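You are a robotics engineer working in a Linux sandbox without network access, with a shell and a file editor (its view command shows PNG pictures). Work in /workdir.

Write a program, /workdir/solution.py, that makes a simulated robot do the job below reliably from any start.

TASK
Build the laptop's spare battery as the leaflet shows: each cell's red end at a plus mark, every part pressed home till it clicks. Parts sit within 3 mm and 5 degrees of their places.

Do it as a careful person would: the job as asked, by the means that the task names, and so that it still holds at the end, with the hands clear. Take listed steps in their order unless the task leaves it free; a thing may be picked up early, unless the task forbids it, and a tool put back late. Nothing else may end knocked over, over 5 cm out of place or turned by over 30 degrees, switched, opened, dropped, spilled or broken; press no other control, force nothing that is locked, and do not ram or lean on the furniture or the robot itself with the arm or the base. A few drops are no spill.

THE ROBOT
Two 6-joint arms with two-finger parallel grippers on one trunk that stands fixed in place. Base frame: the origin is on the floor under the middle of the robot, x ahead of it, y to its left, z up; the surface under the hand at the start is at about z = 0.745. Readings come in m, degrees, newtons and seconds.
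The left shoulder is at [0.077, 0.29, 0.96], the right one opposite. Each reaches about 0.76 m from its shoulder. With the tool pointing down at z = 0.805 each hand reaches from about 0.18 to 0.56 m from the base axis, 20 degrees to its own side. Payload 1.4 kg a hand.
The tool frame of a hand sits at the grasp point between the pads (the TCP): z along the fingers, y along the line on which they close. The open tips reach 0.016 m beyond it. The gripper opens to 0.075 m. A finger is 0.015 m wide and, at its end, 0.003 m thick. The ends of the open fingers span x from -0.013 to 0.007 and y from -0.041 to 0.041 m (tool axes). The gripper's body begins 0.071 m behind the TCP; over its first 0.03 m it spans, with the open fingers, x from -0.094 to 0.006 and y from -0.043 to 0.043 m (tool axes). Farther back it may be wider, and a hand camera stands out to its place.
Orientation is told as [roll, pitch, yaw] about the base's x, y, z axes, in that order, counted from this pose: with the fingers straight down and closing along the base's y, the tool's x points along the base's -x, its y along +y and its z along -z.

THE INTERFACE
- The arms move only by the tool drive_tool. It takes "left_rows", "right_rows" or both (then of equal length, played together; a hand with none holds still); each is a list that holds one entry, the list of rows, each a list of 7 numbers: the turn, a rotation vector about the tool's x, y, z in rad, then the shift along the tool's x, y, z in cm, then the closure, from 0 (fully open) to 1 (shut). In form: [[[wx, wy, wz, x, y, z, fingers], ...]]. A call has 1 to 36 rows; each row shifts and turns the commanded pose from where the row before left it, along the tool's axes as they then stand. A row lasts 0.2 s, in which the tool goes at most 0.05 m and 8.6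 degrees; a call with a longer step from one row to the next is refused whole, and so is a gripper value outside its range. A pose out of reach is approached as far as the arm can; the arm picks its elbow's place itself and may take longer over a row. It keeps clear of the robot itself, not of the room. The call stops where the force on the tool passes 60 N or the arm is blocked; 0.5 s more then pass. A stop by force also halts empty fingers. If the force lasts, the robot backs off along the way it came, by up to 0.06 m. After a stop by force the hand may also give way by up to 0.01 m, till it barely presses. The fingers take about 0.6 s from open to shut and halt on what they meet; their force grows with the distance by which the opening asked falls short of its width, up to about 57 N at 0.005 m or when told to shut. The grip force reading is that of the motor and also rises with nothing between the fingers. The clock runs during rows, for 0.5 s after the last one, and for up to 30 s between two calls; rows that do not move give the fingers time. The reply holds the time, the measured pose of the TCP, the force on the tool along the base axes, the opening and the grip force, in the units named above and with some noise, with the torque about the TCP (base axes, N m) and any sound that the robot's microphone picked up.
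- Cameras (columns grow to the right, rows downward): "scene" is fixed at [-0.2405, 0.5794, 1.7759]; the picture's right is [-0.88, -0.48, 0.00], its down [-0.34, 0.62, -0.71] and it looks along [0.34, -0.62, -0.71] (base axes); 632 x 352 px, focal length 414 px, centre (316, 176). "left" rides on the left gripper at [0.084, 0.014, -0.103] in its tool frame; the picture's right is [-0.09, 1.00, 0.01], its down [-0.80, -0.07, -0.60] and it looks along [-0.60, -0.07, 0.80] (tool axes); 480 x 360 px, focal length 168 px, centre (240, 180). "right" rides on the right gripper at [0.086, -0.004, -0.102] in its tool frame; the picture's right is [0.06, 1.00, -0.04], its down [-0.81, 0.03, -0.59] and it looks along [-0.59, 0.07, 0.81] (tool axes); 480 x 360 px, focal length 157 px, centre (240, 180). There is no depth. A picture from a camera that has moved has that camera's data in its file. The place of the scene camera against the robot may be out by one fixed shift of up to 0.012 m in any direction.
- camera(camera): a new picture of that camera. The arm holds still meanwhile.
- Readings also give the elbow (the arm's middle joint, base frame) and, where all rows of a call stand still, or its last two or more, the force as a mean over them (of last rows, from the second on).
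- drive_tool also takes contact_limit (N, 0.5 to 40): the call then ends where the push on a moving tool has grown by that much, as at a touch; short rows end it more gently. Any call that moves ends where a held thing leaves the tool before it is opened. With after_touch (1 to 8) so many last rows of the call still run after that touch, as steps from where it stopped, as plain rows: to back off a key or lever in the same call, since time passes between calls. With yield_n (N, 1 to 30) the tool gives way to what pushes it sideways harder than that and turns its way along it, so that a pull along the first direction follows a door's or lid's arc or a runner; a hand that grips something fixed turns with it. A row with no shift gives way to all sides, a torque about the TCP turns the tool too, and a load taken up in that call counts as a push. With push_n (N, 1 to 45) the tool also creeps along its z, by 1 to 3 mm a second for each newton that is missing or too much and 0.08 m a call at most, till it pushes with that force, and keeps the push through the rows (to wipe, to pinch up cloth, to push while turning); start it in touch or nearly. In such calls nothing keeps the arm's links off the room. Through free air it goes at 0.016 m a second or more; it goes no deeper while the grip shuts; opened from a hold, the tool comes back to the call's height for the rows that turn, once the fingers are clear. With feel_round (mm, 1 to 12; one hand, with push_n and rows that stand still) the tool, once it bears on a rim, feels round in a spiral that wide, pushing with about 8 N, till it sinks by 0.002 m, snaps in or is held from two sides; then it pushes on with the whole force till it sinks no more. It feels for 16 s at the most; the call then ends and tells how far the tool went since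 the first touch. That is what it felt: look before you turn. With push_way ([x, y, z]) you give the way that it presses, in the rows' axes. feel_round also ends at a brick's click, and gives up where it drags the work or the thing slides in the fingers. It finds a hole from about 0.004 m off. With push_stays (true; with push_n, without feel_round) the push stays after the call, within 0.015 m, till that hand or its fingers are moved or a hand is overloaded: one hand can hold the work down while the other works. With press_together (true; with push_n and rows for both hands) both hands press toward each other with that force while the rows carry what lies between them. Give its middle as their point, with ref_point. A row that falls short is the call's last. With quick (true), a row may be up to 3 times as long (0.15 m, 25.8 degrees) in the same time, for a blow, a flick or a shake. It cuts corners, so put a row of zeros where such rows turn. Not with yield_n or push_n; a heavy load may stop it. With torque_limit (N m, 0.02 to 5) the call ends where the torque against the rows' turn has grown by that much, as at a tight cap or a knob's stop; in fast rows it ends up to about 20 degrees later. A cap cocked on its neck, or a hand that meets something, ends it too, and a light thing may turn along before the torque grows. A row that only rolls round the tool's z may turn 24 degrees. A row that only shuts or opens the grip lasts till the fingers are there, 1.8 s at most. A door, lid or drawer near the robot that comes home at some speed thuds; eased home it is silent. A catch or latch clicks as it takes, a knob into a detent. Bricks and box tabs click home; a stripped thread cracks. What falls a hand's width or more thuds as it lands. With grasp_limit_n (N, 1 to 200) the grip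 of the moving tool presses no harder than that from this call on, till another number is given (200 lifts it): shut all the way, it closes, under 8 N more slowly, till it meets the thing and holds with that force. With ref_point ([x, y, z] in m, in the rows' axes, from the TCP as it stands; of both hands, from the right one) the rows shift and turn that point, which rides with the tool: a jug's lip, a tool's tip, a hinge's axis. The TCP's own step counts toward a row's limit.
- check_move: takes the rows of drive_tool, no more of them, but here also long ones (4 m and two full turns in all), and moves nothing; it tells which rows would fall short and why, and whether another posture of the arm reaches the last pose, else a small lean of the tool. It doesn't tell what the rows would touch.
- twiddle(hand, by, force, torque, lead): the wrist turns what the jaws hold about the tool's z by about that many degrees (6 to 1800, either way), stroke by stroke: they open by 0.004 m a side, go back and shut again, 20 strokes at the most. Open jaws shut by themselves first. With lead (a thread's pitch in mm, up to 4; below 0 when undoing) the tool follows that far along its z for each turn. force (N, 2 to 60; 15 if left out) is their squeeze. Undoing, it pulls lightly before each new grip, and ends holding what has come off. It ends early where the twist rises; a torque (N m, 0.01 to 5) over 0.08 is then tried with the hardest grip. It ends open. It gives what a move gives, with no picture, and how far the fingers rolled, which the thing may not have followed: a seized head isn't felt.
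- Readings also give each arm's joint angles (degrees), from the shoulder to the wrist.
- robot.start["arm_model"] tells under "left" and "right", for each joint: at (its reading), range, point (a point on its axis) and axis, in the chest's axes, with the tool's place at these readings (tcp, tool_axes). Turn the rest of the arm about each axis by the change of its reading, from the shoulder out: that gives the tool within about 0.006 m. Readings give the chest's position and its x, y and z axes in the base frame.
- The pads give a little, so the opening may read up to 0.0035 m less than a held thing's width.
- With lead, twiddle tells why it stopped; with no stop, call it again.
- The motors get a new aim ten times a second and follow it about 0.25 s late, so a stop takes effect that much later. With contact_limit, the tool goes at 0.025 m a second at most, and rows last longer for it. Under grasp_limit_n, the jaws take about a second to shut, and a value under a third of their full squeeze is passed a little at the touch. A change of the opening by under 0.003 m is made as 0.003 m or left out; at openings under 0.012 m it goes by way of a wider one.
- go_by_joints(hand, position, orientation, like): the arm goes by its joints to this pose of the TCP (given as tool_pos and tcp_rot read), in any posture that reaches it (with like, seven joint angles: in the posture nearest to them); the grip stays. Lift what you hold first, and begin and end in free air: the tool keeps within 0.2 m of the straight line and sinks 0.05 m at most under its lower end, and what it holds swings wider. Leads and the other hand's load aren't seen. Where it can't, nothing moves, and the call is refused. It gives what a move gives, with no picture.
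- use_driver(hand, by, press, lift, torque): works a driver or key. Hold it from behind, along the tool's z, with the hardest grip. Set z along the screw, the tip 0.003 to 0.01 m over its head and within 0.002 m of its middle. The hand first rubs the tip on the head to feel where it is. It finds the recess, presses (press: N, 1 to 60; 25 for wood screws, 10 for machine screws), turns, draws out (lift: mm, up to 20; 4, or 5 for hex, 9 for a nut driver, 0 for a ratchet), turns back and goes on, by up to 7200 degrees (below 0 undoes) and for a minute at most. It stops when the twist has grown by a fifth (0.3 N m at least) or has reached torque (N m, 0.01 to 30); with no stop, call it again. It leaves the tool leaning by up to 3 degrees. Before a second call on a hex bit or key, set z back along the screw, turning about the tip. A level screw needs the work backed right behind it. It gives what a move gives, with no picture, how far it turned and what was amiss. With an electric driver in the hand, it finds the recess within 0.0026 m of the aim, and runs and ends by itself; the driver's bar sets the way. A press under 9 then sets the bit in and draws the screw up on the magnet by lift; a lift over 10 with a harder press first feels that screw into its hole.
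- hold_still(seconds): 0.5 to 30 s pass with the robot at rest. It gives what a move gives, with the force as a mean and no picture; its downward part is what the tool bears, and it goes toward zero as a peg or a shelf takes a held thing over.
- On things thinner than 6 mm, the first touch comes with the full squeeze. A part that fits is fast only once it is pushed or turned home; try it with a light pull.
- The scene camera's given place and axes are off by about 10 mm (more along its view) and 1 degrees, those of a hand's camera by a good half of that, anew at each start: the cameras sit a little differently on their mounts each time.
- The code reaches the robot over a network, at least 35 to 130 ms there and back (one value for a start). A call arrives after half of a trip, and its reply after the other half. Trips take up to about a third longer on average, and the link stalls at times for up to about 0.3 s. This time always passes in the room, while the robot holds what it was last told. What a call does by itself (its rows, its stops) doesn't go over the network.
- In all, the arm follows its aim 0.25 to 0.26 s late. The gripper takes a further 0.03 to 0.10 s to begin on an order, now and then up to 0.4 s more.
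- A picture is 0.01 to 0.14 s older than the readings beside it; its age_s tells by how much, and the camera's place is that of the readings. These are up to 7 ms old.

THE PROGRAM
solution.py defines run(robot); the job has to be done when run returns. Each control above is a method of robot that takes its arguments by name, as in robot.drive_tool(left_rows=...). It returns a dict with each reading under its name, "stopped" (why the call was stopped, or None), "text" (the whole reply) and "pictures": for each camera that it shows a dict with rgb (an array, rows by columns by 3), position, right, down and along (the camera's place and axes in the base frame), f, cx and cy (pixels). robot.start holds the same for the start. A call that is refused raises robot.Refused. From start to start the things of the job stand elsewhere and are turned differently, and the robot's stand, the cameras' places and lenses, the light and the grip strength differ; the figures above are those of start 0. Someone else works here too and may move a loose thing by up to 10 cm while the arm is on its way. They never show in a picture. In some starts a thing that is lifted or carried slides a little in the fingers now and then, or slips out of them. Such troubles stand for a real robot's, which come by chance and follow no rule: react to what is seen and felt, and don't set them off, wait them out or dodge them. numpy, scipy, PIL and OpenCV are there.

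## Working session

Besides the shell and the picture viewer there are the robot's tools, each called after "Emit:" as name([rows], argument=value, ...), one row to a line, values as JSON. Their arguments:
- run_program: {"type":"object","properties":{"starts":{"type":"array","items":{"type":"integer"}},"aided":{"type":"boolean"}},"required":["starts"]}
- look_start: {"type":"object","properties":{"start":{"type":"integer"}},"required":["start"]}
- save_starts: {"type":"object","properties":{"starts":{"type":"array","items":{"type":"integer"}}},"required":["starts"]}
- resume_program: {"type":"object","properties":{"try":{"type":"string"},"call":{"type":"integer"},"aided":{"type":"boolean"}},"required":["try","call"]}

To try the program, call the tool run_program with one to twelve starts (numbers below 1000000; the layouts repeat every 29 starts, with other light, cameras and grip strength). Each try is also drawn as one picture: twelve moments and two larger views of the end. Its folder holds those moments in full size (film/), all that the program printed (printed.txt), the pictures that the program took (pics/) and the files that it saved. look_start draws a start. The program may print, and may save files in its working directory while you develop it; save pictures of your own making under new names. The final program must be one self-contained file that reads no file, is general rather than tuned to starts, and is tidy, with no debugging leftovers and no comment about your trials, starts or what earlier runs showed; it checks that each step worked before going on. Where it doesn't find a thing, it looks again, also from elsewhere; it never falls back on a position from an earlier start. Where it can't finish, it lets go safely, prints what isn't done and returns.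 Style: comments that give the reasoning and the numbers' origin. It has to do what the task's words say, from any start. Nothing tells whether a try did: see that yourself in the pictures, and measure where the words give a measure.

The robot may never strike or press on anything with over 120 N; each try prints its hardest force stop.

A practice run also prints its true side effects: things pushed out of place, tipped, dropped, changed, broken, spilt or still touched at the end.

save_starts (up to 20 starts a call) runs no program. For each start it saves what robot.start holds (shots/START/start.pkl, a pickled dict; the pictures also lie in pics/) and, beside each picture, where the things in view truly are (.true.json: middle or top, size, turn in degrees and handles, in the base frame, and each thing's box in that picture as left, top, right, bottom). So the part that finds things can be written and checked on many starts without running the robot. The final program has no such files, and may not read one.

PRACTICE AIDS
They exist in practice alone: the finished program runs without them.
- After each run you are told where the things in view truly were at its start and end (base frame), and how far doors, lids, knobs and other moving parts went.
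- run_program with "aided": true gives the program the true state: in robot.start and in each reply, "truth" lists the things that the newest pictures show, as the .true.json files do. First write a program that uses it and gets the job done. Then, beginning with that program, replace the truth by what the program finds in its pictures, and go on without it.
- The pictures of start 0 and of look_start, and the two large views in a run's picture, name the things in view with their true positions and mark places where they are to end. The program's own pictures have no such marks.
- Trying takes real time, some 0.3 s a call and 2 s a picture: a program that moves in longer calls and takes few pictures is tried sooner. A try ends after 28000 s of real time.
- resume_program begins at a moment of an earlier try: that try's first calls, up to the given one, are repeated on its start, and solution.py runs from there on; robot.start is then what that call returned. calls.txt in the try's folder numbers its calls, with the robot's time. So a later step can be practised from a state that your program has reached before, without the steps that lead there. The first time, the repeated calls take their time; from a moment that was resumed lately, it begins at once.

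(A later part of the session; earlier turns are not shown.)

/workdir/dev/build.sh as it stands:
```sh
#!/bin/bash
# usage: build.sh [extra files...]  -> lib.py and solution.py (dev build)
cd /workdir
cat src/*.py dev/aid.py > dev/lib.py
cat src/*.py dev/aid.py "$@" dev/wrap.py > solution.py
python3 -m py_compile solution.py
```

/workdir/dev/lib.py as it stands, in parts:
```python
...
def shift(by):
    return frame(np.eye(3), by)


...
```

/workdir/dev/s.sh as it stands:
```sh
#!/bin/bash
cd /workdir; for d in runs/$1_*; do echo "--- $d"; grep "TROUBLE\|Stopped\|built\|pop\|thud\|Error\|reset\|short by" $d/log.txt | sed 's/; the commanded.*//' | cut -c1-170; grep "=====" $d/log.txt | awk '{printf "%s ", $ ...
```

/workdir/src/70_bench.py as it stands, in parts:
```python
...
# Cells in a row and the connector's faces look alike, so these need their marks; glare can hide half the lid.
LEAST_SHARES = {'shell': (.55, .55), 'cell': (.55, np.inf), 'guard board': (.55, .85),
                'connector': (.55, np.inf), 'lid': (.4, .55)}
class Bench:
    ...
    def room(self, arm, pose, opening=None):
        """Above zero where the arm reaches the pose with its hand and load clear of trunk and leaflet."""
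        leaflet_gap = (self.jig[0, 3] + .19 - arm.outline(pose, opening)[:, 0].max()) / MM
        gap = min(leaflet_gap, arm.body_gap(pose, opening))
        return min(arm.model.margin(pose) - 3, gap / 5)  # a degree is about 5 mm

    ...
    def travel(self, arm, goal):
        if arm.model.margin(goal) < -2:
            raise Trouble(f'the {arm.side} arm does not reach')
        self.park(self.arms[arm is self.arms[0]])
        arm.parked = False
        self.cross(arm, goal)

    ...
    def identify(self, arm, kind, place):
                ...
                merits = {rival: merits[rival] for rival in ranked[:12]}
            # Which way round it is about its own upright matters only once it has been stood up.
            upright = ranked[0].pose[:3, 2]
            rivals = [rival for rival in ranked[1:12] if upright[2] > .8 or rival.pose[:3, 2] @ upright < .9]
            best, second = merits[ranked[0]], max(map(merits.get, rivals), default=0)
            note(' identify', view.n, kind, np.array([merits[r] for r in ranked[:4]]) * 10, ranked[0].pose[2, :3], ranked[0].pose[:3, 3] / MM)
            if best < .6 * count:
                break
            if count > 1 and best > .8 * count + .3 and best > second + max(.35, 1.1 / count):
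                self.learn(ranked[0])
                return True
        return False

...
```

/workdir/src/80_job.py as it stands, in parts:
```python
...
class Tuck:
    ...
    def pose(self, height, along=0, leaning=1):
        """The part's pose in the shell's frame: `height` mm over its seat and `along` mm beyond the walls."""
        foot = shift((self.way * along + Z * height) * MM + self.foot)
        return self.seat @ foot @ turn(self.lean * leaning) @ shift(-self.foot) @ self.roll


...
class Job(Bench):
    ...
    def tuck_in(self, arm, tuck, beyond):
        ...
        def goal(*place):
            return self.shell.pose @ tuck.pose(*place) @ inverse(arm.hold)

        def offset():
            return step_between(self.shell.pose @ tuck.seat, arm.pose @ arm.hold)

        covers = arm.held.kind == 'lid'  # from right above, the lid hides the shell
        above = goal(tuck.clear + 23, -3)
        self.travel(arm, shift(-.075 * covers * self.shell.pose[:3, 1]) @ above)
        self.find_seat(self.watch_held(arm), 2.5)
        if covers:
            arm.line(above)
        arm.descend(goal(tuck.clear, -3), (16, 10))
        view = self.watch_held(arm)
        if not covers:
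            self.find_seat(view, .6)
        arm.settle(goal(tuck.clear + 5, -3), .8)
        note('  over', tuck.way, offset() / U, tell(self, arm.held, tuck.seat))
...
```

```bash
cd /workdir && python3 - <<'E'
from dev.ed import *
sub('src/70_bench.py',"best > .8 * count + .3","best > .7 * count + .25")
E
grep -B7 -A12 "TROUBLE 724" runs/046_start65/log.txt | cut -c1-150;  grep -B5 "TROUBLE 582" runs/046_start63/log.txt | cut -c1-150; grep -B6 -A3 "reset" runs/046_start70/log.txt | cut -c1-170; grep -h "^ watch.* shell" runs/04[56]*/log.txt | awk '{print $4}' | sort -n | awk '{a[NR]=$1} END{print NR, a[1],a[2],a[3],a[5],a[10],a[20],a[40],a[int(NR/2)]}'; python3 -m dev.show 046_start63 582 3
```

```text
===== lid call 710 t 0
PLAN lid 1.13 7.52 right [0. 1. 0.] 10.18 0 False
 watch 714 lid 0.91 0.8 [ 0.  -0.3  0.  -2.1  1.7 -1.1]
 watch 717 lid 0.86 0.77 [ 0.  -0.2  0.  -0.1  0.  -0.2]
  z 6.62
 grip 53.0 52.98 [ 0.   0.   0.2 -0.6 -0.9  0.4]
 held 724 0.73 0.74 0.74 0 [-0.2  0.8  0.   1.2  0.3 -0.2]
TROUBLE 724 the right arm does not reach
 census 738 lid 1.0 0.8 [ 269.8 -112.9  766.7]
 census 738 lid 0.79 -0.08 [ 269.9 -112.8  766.5]
 census 738 lid 0.78 -0.04 [ 268.4 -170.6  766.1]
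 census 738 lid 0.65 -0.09 [ 268.9 -164.4  765. ]
 census 738 lid 0.15 -0.0 [180.  231.7 770.2]
 census 738 lid 0.14 0.01 [186.1 226.5 766.7]
 census 738 lid 0.13 0.01 [ 192.5 -138.6  768. ]
 census 738 lid 0.11 -0.12 [ 194.9 -144.2  767.6]
PLAN lid 2.87 7.87 right [0. 1. 0.] 19.55 0 False
 watch 741 lid 0.99 0.75 [ 0.   0.2  0.1 -0.1  0.8  1.2]
 watch 744 lid 0.92 0.46 [ 0.   0.2 -0.1 -0.3  0.1 -0.1]
  z 9.58
 held 579 0.5 0.53 0.65 0 [-0.1 -0.7 -0.2  0.  -0.1 -0.2]
 watch 579 shell 0.56 0.66 [ 0.   0.  -0.2  1.5  0.9  0.1]
 held 582 0.6 0.66 0.75 0 [-0.1 -1.  -0.1  0.   0.   0. ]
 watch 582 shell 0.52 0.82 [ 0.  -0.1 -0.1  0.3  0.5  0.1]
 watch 582 shell 0.55 0.8 [ 0.5 -1.  -0.4  0.9  0.8  0.4]
TROUBLE 582 the shell is not where it was
 held 657 0.71 0.72 0.72 0 [ 0.  -0.4  0.1  0.1  0.   0. ]
 watch 657 shell 0.84 0.88 [ 0.   0.   0.4 -3.3 -2.   0.1]
  seen [-0.1  2.  -0.2  0.  -0.3  7.1] TRUE [ 0.8 -0.1  7.8] yaw 0 tilt 2 sh 771 0
  push 12 [ 2.  -5.9 12. ] TRUE [ 0.8 -0.1  6.8] yaw 0 tilt 2 sh 771 0
  push 22 [ 0.  -5.5 20. ] TRUE [ 0.8 -0.1  4.8] yaw 0 tilt 3 sh 771 0
   [660] ['heard: snap', 'stopped in row 5 (right hand): the force on the tool passed its limit at 60 N (the readings are from after the stop); the commanded pose is now 
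  reset False [0.6 0.3 1.2]
 watch 667 shell 0.84 0.92 [ 0.1  0.  -0.4  1.   1.4  0.9]
===== lid call 667 t 0
PLAN lid 4.36 9.0 right [ 0. -1.  0.] -29.56 0 False
--
  low [2.2 2.2 0.7] [-0.3  0.1  6.6] TRUE [0.  0.  3.2] yaw 0 tilt 3 sh 772 3
  level [ 0.1 -0.3  0.1  2.2  2.6 -0.4] [-1.3 -0.4  3.6] TRUE [0.1 1.  3.2] yaw 0 tilt 0 sh 771 0
  push 12 [-0.8 -0.2 10.1] TRUE [0.  0.  2.2] yaw 0 tilt 0 sh 771 0
  push 22 [-0.2  0.6 20.6] TRUE [0.  0.  2.2] yaw 0 tilt 0 sh 771 0
  push 32 [ 0.6  0.9 30. ] TRUE [0.  0.  2.2] yaw 0 tilt 0 sh 771 0
   [711] ['heard: snap', 'stopped in row 7 (right hand): the arm was blocked; the commanded pose is now the measured one']
  reset False [0.  0.1 0.8]
The battery is built: every part has clicked home.
cpu 112 call 718 t 962
791 0 0.52 0.53 0.55 0.58 0.63 0.68 0.86
```

View /workdir/v/a.png

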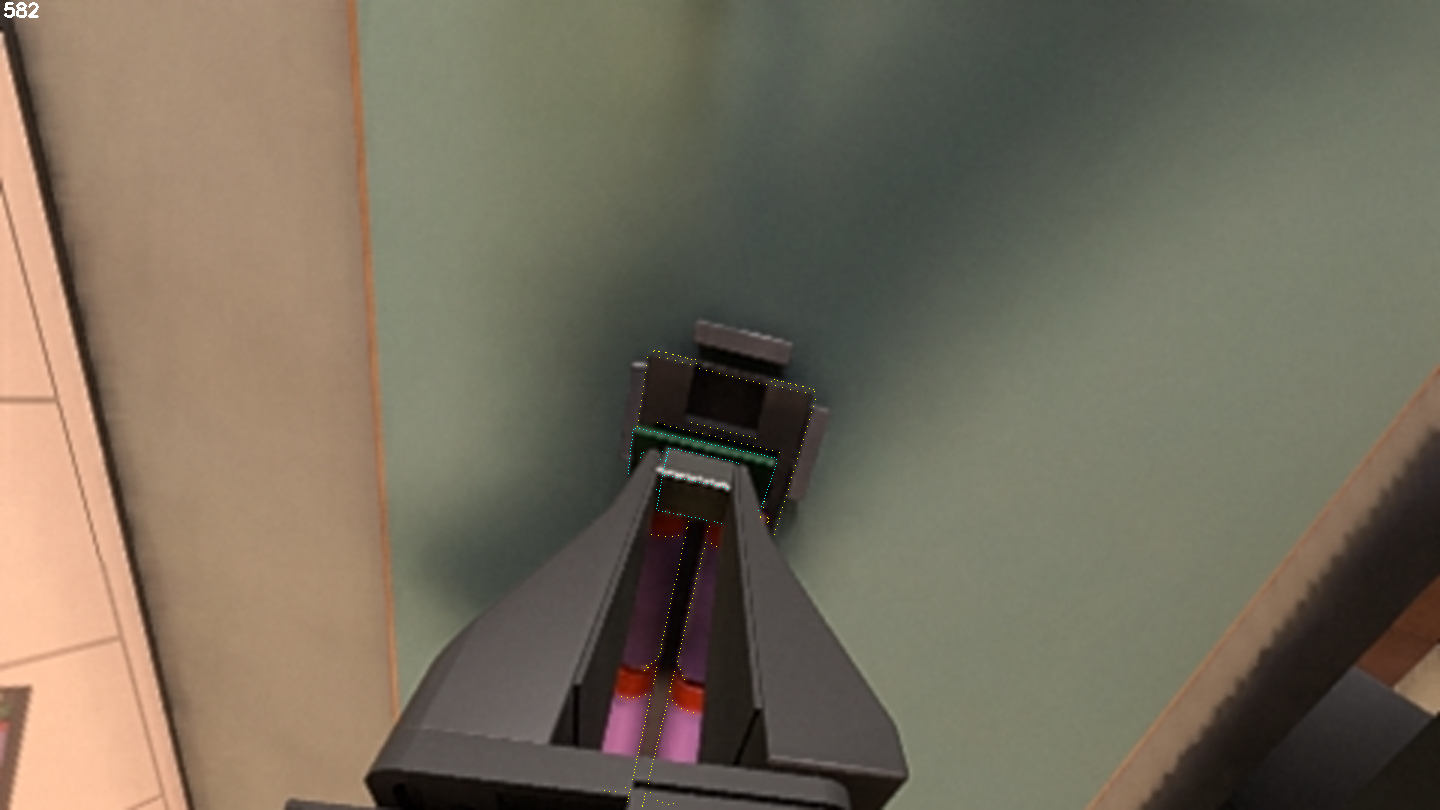

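```bash
cd /workdir && python3 - <<'E'
from dev.ed import *
sub('src/70_bench.py',"'shell': (.55, .55)","'shell': (.45, .55)")
sub('src/80_job.py',
"""        self.travel(arm, shift(-.075 * covers * self.shell.pose[:3, 1]) @ above)
""",
"""        asides = [shift(covers * y * self.shell.pose[:3, 1]) @ above for y in (-.075, .075)]
        self.travel(arm, max(asides, key=lambda pose: min(-1, self.room(arm, pose))))
""")
E
dev/build.sh
```

```text
(no output)
```

Emit:
run_program(starts=[60,65,71,73,74,75,76,77,87,88,89,90], aided=true)

```text
start 60: the program ran to its end; ended at 1410 s after 930 calls; force stops 0; side effects: none; picture: runs/047_start60/film.png
truly, at the start (base frame, m): battery cell middle [0.288, 0.258, 0.775], turned -83.0 degrees; battery cell middle [0.387, 0.266, 0.775], turned -81.0 degrees; battery cell middle [0.476, 0.164, 0.775], turned -80.0 degrees; battery cell middle [0.346, 0.109, 0.775], turned 97.0 degrees; battery cell middle [0.376, 0.151, 0.775], turned -85.0 degrees; battery cell middle [0.52, 0.175, 0.775], turned 98.0 degrees; guard board middle [0.252, -0.407, 0.762], turned -160.0 degrees; battery connector middle [0.348, -0.292, 0.773], turned -34.0 degrees; battery lid middle [0.483, -0.359, 0.775], turned 175.0 degrees; teal battery work board middle [0.41, -0.061, 0.762], turned -85.0 degrees; battery shell middle [0.446, -0.057, 0.778], turned -85.0 degrees
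truly, at the end (base frame, m): battery cell middle [0.427, 0.024, 0.782], turned -86.0 degrees; battery cell middle [0.432, -0.045, 0.782], turned -86.0 degrees; battery cell middle [0.457, -0.043, 0.782], turned -85.0 degrees; battery cell middle [0.462, -0.111, 0.782], turned -86.0 degrees; battery cell middle [0.437, -0.113, 0.782], turned -85.0 degrees; guard board middle [0.453, -0.158, 0.783], turned -86.0 degrees; battery connector middle [0.455, -0.177, 0.782], turned -85.0 degrees; battery lid middle [0.446, -0.063, 0.785], turned -86.0 degrees; water bottle middle [-0.11, 0.572, 0.966], turned 38.0 degrees

start 65: the program ran to its end; ended at 1124 s after 768 calls; force stops 0; side effects: none; picture: runs/047_start65/film.png
truly, at the start (base frame, m): battery cell middle [0.263, 0.19, 0.768], turned -92.0 degrees; battery cell middle [0.323, 0.188, 0.768], turned 88.0 degrees; battery cell middle [0.429, 0.243, 0.768], turned 43.0 degrees; battery cell middle [0.28, 0.067, 0.768], turned -104.0 degrees; battery cell middle [0.32, 0.103, 0.768], turned 88.0 degrees; battery cell middle [0.465, 0.11, 0.768], turned 45.0 degrees; battery connector middle [0.228, -0.38, 0.767], turned 125.0 degrees; battery lid middle [0.384, -0.425, 0.769], turned -9.0 degrees; battery shell middle [0.369, -0.113, 0.768], turned -92.0 degrees; teal battery work board middle [0.329, -0.112, 0.756], turned -92.0 degrees; battery leaflet middle [0.668, -0.218, 0.881], turned -83.0 degrees
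truly, at the end (base frame, m): battery cell middle [0.38, -0.161, 0.771], turned -92.0 degrees; battery cell middle [0.384, -0.028, 0.771], turned -92.0 degrees; battery cell middle [0.358, -0.094, 0.771], turned -92.0 degrees; battery cell middle [0.382, -0.095, 0.771], turned -92.0 degrees; battery cell middle [0.36, -0.028, 0.772], turned -91.0 degrees; battery lid middle [0.369, -0.113, 0.774], turned -92.0 degrees; battery shell middle [0.369, -0.113, 0.768], turned -92.0 degrees; teal battery work board middle [0.329, -0.112, 0.756], turned -92.0 degrees; water bottle middle [-0.114, 0.564, 0.96], turned 31.0 degrees

start 71: the program ran to its end; ended at 1313 s after 850 calls; force stops 1, the hardest at 60 N; side effects: none; picture: runs/047_start71/film.png
truly, at the start (base frame, m): battery cell middle [0.252, 0.272, 0.756], turned -154.0 degrees; battery cell middle [0.381, 0.297, 0.756], turned 48.0 degrees; battery cell middle [0.482, 0.164, 0.756], turned -148.0 degrees; battery cell middle [0.238, 0.132, 0.756], turned 134.0 degrees; battery cell middle [0.357, 0.144, 0.756], turned -97.0 degrees; battery cell middle [0.414, 0.083, 0.756], turned 64.0 degrees; guard board middle [0.336, -0.295, 0.754], turned -14.0 degrees; battery connector middle [0.179, -0.374, 0.754], turned 66.0 degrees; battery lid middle [0.456, -0.335, 0.756], turned -138.0 degrees; battery shell middle [0.383, -0.078, 0.756], turned -97.0 degrees; teal battery work board middle [0.346, -0.074, 0.744], turned -97.0 degrees; battery leaflet middle [0.698, -0.01, 0.869], turned -109.0 degrees
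truly, at the end (base frame, m): battery cell middle [0.365, -0.125, 0.76], turned -96.0 degrees; battery cell middle [0.406, 0.006, 0.759], turned -97.0 degrees; battery cell middle [0.381, 0.009, 0.76], turned -96.0 degrees; battery cell middle [0.373, -0.058, 0.76], turned -96.0 degrees; battery cell middle [0.398, -0.061, 0.759], turned -97.0 degrees; battery cell middle [0.39, -0.128, 0.759], turned -97.0 degrees; guard board middle [0.372, -0.171, 0.761], turned -97.0 degrees; battery connector middle [0.37, -0.189, 0.759], turned -97.0 degrees; battery lid middle [0.383, -0.078, 0.763], turned -97.0 degrees

start 73: the program ran to its end; ended at 1124 s after 815 calls; force stops 0; side effects: none; picture: runs/047_start73/film.png
truly, at the start (base frame, m): battery cell middle [0.443, 0.407, 0.763], turned 178.0 degrees; battery cell middle [0.515, 0.359, 0.763], turned -96.0 degrees; battery cell middle [0.632, 0.292, 0.763], turned 63.0 degrees; battery cell middle [0.386, 0.317, 0.763], turned 22.0 degrees; battery cell middle [0.507, 0.271, 0.763], turned -96.0 degrees; battery cell middle [0.595, 0.22, 0.763], turned -87.0 degrees; guard board middle [0.34, -0.241, 0.762], turned -22.0 degrees; battery connector middle [0.497, -0.196, 0.762], turned 84.0 degrees; battery lid middle [0.493, -0.303, 0.764], turned 165.0 degrees; teal battery work board middle [0.5, 0.049, 0.751], turned -96.0 degrees; battery shell middle [0.54, 0.047, 0.765], turned -96.0 degrees
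truly, at the end (base frame, m): battery lid middle [0.542, 0.068, 0.772], turned -95.0 degrees

start 74: the program ran to its end; ended at 1043 s after 778 calls; force stops 0; side effects: none; picture: runs/047_start74/film.png
truly, at the start (base frame, m): battery cell middle [0.234, 0.241, 0.76], turned -126.0 degrees; battery cell middle [0.347, 0.247, 0.76], turned 87.0 degrees; battery cell middle [0.429, 0.29, 0.76], turned 119.0 degrees; battery cell middle [0.238, 0.125, 0.76], turned -86.0 degrees; battery cell middle [0.343, 0.157, 0.76], turned 87.0 degrees; battery cell middle [0.409, 0.087, 0.76], turned 169.0 degrees; guard board middle [0.311, -0.259, 0.759], turned 99.0 degrees; battery connector middle [0.217, -0.277, 0.758], turned 59.0 degrees; battery lid middle [0.43, -0.375, 0.76], turned -145.0 degrees; teal battery work board middle [0.346, -0.066, 0.748], turned -93.0 degrees; battery shell middle [0.384, -0.068, 0.76], turned -93.0 degrees; battery leaflet middle [0.693, 0.021, 0.874], turned -114.0 degrees
truly, at the end (base frame, m): battery cell middle [0.372, -0.111, 0.763], turned -93.0 degrees; battery connector middle [0.38, -0.172, 0.763], turned -93.0 degrees; battery lid middle [0.386, -0.065, 0.766], turned -93.0 degrees

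start 75: the program ran to its end; ended at 1195 s after 825 calls; force stops 0; side effects: none; picture: runs/047_start75/film.png
truly, at the start (base frame, m): battery cell middle [0.26, 0.271, 0.774], turned 48.0 degrees; battery cell middle [0.383, 0.249, 0.774], turned -86.0 degrees; battery cell middle [0.474, 0.304, 0.774], turned -79.0 degrees; battery cell middle [0.268, 0.21, 0.774], turned -6.0 degrees; battery cell middle [0.39, 0.162, 0.774], turned -86.0 degrees; battery cell middle [0.478, 0.217, 0.774], turned 168.0 degrees; guard board middle [0.308, -0.296, 0.772], turned 76.0 degrees; battery connector middle [0.343, -0.265, 0.772], turned -163.0 degrees; battery lid middle [0.536, -0.262, 0.774], turned 69.0 degrees; teal battery work board middle [0.421, -0.057, 0.761], turned -86.0 degrees; battery shell middle [0.458, -0.051, 0.777], turned -86.0 degrees
truly, at the end (base frame, m): battery cell middle [0.449, -0.093, 0.781], turned -85.0 degrees; battery lid middle [0.458, -0.041, 0.784], turned -85.0 degrees

start 76: the program ran to its end; ended at 1057 s after 785 calls; force stops 0; side effects: none; picture: runs/047_start76/film.png
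truly, at the start (base frame, m): battery cell middle [0.261, 0.347, 0.764], turned -124.0 degrees; battery cell middle [0.345, 0.409, 0.764], turned 45.0 degrees; battery cell middle [0.467, 0.406, 0.764], turned 123.0 degrees; battery cell middle [0.314, 0.196, 0.764], turned 13.0 degrees; battery cell middle [0.377, 0.262, 0.764], turned -85.0 degrees; battery cell middle [0.472, 0.351, 0.764], turned 169.0 degrees; guard board middle [0.323, -0.157, 0.762], turned -2.0 degrees; battery connector middle [0.381, -0.347, 0.762], turned 61.0 degrees; battery lid middle [0.405, -0.234, 0.764], turned 24.0 degrees; teal battery work board middle [0.411, 0.043, 0.752], turned -85.0 degrees; battery shell middle [0.449, 0.046, 0.764], turned -85.0 degrees
truly, at the end (base frame, m): battery lid middle [0.45, 0.048, 0.77], turned -85.0 degrees

start 77: the program ran to its end; ended at 602 s after 429 calls; force stops 0; side effects: none; picture: runs/047_start77/film.png
truly, at the start (base frame, m): battery cell middle [0.245, 0.306, 0.76], turned 64.0 degrees; battery cell middle [0.352, 0.299, 0.76], turned -92.0 degrees; battery cell middle [0.457, 0.252, 0.76], turned 15.0 degrees; battery cell middle [0.254, 0.182, 0.76], turned 105.0 degrees; battery cell middle [0.349, 0.209, 0.76], turned -92.0 degrees; battery cell middle [0.478, 0.176, 0.76], turned 2.0 degrees; guard board middle [0.36, -0.303, 0.759], turned 129.0 degrees; battery lid middle [0.419, -0.277, 0.761], turned -81.0 degrees; battery shell middle [0.392, -0.017, 0.76], turned -92.0 degrees; teal battery work board middle [0.355, -0.015, 0.748], turned -92.0 degrees; battery leaflet middle [0.711, -0.11, 0.874], turned -77.0 degrees
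truly, at the end (base frame, m): battery cell middle [0.352, 0.299, 0.761], turned -92.0 degrees; battery cell middle [0.457, 0.251, 0.76], turned 15.0 degrees; battery cell middle [0.283, -0.16, 0.76], turned 88.0 degrees; battery cell middle [0.405, 0.002, 0.763], turned -92.0 degrees; battery cell middle [0.403, -0.066, 0.763], turned -91.0 degrees; guard board middle [0.36, -0.303, 0.759], turned 129.0 degrees; battery connector middle [0.203, -0.276, 0.759], turned 180.0 degrees; battery lid middle [0.419, -0.277, 0.761], turned -81.0 degrees

start 87: the program ran to its end; ended at 915 s after 655 calls; force stops 0; side effects: none; picture: runs/047_start87/film.png
truly, at the start (base frame, m): battery cell middle [0.326, 0.294, 0.765], turned 86.0 degrees; battery cell middle [0.411, 0.298, 0.765], turned 105.0 degrees; battery cell middle [0.522, 0.273, 0.765], turned -19.0 degrees; battery cell middle [0.319, 0.205, 0.765], turned 86.0 degrees; battery cell middle [0.403, 0.188, 0.765], turned -115.0 degrees; battery cell middle [0.489, 0.172, 0.765], turned 0.0 degrees; guard board middle [0.375, -0.304, 0.764], turned 49.0 degrees; battery connector middle [0.265, -0.253, 0.763], turned 106.0 degrees; battery lid middle [0.447, -0.357, 0.765], turned -84.0 degrees; battery shell middle [0.414, -0.024, 0.769], turned -94.0 degrees; teal battery work board middle [0.375, -0.024, 0.753], turned -94.0 degrees; battery leaflet middle [0.715, -0.085, 0.878], turned -85.0 degrees
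truly, at the end (base frame, m): battery cell middle [0.426, -0.041, 0.772], turned -95.0 degrees; battery cell middle [0.407, 0.032, 0.773], turned -96.0 degrees; battery cell middle [0.432, 0.03, 0.772], turned -95.0 degrees; battery cell middle [0.4, -0.039, 0.772], turned -95.0 degrees; battery connector middle [0.407, -0.106, 0.773], turned -96.0 degrees; battery lid middle [0.418, 0.011, 0.776], turned -95.0 degrees

start 88: the program ran to its end; ended at 1007 s after 759 calls; force stops 0; side effects: none; picture: runs/047_start88/film.png
truly, at the start (base frame, m): battery cell middle [0.375, 0.365, 0.758], turned 42.0 degrees; battery cell middle [0.419, 0.338, 0.758], turned 85.0 degrees; battery cell middle [0.535, 0.363, 0.758], turned 91.0 degrees; battery cell middle [0.381, 0.187, 0.758], turned -43.0 degrees; battery cell middle [0.452, 0.171, 0.758], turned -53.0 degrees; battery cell middle [0.498, 0.258, 0.758], turned -5.0 degrees; guard board middle [0.306, -0.281, 0.757], turned 109.0 degrees; battery connector middle [0.414, -0.219, 0.756], turned -144.0 degrees; battery lid middle [0.499, -0.262, 0.758], turned 78.0 degrees; teal battery work board middle [0.446, 0.007, 0.746], turned -94.0 degrees; battery shell middle [0.485, 0.005, 0.758], turned -94.0 degrees
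truly, at the end (base frame, m): battery cell middle [0.497, 0.026, 0.761], turned -94.0 degrees; battery cell middle [0.469, -0.037, 0.761], turned -94.0 degrees; battery cell middle [0.474, 0.027, 0.761], turned -94.0 degrees; battery cell middle [0.493, -0.039, 0.761], turned -94.0 degrees; guard board middle [0.478, -0.08, 0.762], turned -94.0 degrees; battery lid middle [0.484, 0.009, 0.764], turned -94.0 degrees

start 89: the program ran to its end; ended at 1209 s after 859 calls; force stops 0; side effects: none; picture: runs/047_start89/film.png
truly, at the start (base frame, m): battery cell middle [0.288, 0.258, 0.775], turned -83.0 degrees; battery cell middle [0.387, 0.266, 0.775], turned -81.0 degrees; battery cell middle [0.476, 0.164, 0.775], turned -80.0 degrees; battery cell middle [0.346, 0.109, 0.775], turned 97.0 degrees; battery cell middle [0.376, 0.151, 0.775], turned -85.0 degrees; battery cell middle [0.52, 0.175, 0.775], turned 98.0 degrees; guard board middle [0.265, -0.408, 0.763], turned -147.0 degrees; battery connector middle [0.348, -0.292, 0.773], turned -34.0 degrees; battery lid middle [0.483, -0.359, 0.775], turned 175.0 degrees; teal battery work board middle [0.41, -0.061, 0.762], turned -85.0 degrees; battery shell middle [0.446, -0.057, 0.778], turned -85.0 degrees; water bottle middle [-0.11, 0.572, 0.966], turned 38.0 degrees
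truly, at the end (base frame, m): battery cell middle [0.423, 0.028, 0.782], turned -85.0 degrees; battery cell middle [0.448, 0.03, 0.782], turned -86.0 degrees; battery cell middle [0.428, -0.041, 0.782], turned -85.0 degrees; battery cell middle [0.453, -0.039, 0.783], turned -86.0 degrees; battery cell middle [0.433, -0.109, 0.782], turned -86.0 degrees; guard board middle [0.449, -0.154, 0.783], turned -85.0 degrees; battery connector middle [0.451, -0.173, 0.781], turned -85.0 degrees; battery lid middle [0.442, -0.059, 0.785], turned -86.0 degrees; water bottle middle [-0.11, 0.572, 0.966], turned 38.0 degrees

start 90: the program ran to its end; ended at 993 s after 764 calls; force stops 0; side effects: none; picture: runs/047_start90/film.png
truly, at the start (base frame, m): battery cell middle [0.374, 0.355, 0.764], turned 70.0 degrees; battery cell middle [0.477, 0.35, 0.764], turned -93.0 degrees; battery cell middle [0.572, 0.353, 0.764], turned -75.0 degrees; battery cell middle [0.361, 0.225, 0.764], turned 81.0 degrees; battery cell middle [0.473, 0.265, 0.764], turned -93.0 degrees; battery cell middle [0.575, 0.194, 0.764], turned -71.0 degrees; guard board middle [0.335, -0.288, 0.763], turned -21.0 degrees; battery connector middle [0.358, -0.229, 0.762], turned -67.0 degrees; battery lid middle [0.529, -0.218, 0.764], turned -103.0 degrees; water bottle middle [0.051, 0.712, 0.956], turned 20.0 degrees; teal battery work board middle [0.477, 0.05, 0.752], turned -93.0 degrees; battery shell middle [0.515, 0.045, 0.766], turned -93.0 degrees
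truly, at the end (base frame, m): battery cell middle [0.507, 0.132, 0.768], turned -95.0 degrees; battery cell middle [0.531, 0.13, 0.768], turned -96.0 degrees; battery cell middle [0.5, 0.065, 0.769], turned -95.0 degrees; battery cell middle [0.525, 0.063, 0.769], turned -96.0 degrees; battery cell middle [0.518, -0.005, 0.771], turned -95.0 degrees; battery cell middle [0.494, -0.002, 0.77], turned -96.0 degrees; battery connector middle [0.5, -0.067, 0.772], turned -96.0 degrees; battery lid middle [0.511, 0.045, 0.773], turned -95.0 degrees; water bottle middle [0.051, 0.712, 0.956], turned 20.0 degrees
```

```bash
cd /workdir; dev/s.sh 047 2>&1 | cut -c1-220 | head -120; ls src dev; wc -l src/*.py
```

```text
--- runs/047_start60
  reset False [ 0.5 -0.1 -0.2]
TROUBLE 474 stopped in row 6 (left hand): the held thing left the tool
TROUBLE 753 the connector is not where it was
The battery is built: every part has clicked home.
82 170 236 328 395 459 580 746 850 
--- runs/047_start65
TROUBLE 108 the cell is not where it was
The battery is built: every part has clicked home.
104 176 237 307 374 447 523 617 716 
--- runs/047_start71
  reset False [-0.6  0.4 -0.2]
  reset False [ 1.1  0.2 -0.8]
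TROUBLE 797 stopped in row 6 (right hand): the held thing left the tool
The battery is built: every part has clicked home.
163 229 297 362 460 520 617 669 783 
--- runs/047_start73
  reset False [6.1 0.2 0.6]
The battery is built: every part has clicked home.
82 147 210 297 363 429 489 593 713 
--- runs/047_start74
TROUBLE 600 something is in the way of the connector
The battery is built: every part has clicked home.
92 162 232 295 359 421 513 564 724 
--- runs/047_start75
The battery is built: every part has clicked home.
77 161 243 338 406 515 610 662 774 
--- runs/047_start76
  reset False [-0.6 -0.1  0.6]
The battery is built: every part has clicked home.
72 148 226 296 367 460 551 628 706 
--- runs/047_start77
TROUBLE 244 the shell is not where it was
TROUBLE 291 the shell is not where it was
TROUBLE 367 the shell is not where it was
TROUBLE 408 the shell is not where it was
Stopped: the shell is not where it was.  Not fitted: cell, cell, cell, cell, guard board, connector, lid
77 153 225 
--- runs/047_start87
The battery is built: every part has clicked home.
78 149 212 280 350 413 479 526 604 
--- runs/047_start88
The battery is built: every part has clicked home.
74 149 218 303 374 440 507 600 710 
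--- runs/047_start89
The battery is built: every part has clicked home.
80 151 215 317 385 461 564 682 805 
--- runs/047_start90
The battery is built: every part has clicked home.
77 140 206 302 368 429 546 634 715 
dev:
aid.py
b.py
base.py
build.sh
c.py
cal.pkl
close.pkl
cm.py
cp.py
cp2.py
cu.py
cu2.py
drop.py
e1.py
e2.py
e3.py
e4.py
e5.py
e6.py
ed.py
esf.py
ev.py
ev2.py
ev3.py
ev4.py
far.pkl
feas.py
final.sh
fing.pkl
fitm.py
fr.py
fr2.py
hv.py
id_base.pkl
id_unsigned.pkl
idb.py
idb0.py
idcases.pkl
idr.py
idt.py
jf.py
kin.py
kk.py
ks.py
ks2.py
ks3.py
l.sh
lay.pkl
lay.py
lib.py
lidt.py
mont.py
op.py
q.py
resume.sh
rk.py
rk2.py
rk3.py
rk4.py
rk5.py
rk6.py
s.sh
sh.pkl
show.py
t.py
t1.py
t10.py
t2.py
t3.py
t4.py
t5.py
t6.py
t7.py
t8.py
t9.py
tb.py
tp.py
tp2.py
tr.py
trk.py
wrap.py
x1.py
x2.py
x3.py
x4.py
x5.py
x6.py
x7.py
x_sync.py

src:
10_geometry.py
20_shapes.py
30_vision.py
40_model.py
50_arm.py
60_find.py
70_bench.py
80_job.py
  114 src/10_geometry.py
  120 src/20_shapes.py
  198 src/30_vision.py
  168 src/40_model.py
  218 src/50_arm.py
  122 src/60_find.py
  289 src/70_bench.py
  499 src/80_job.py
 1728 total
```

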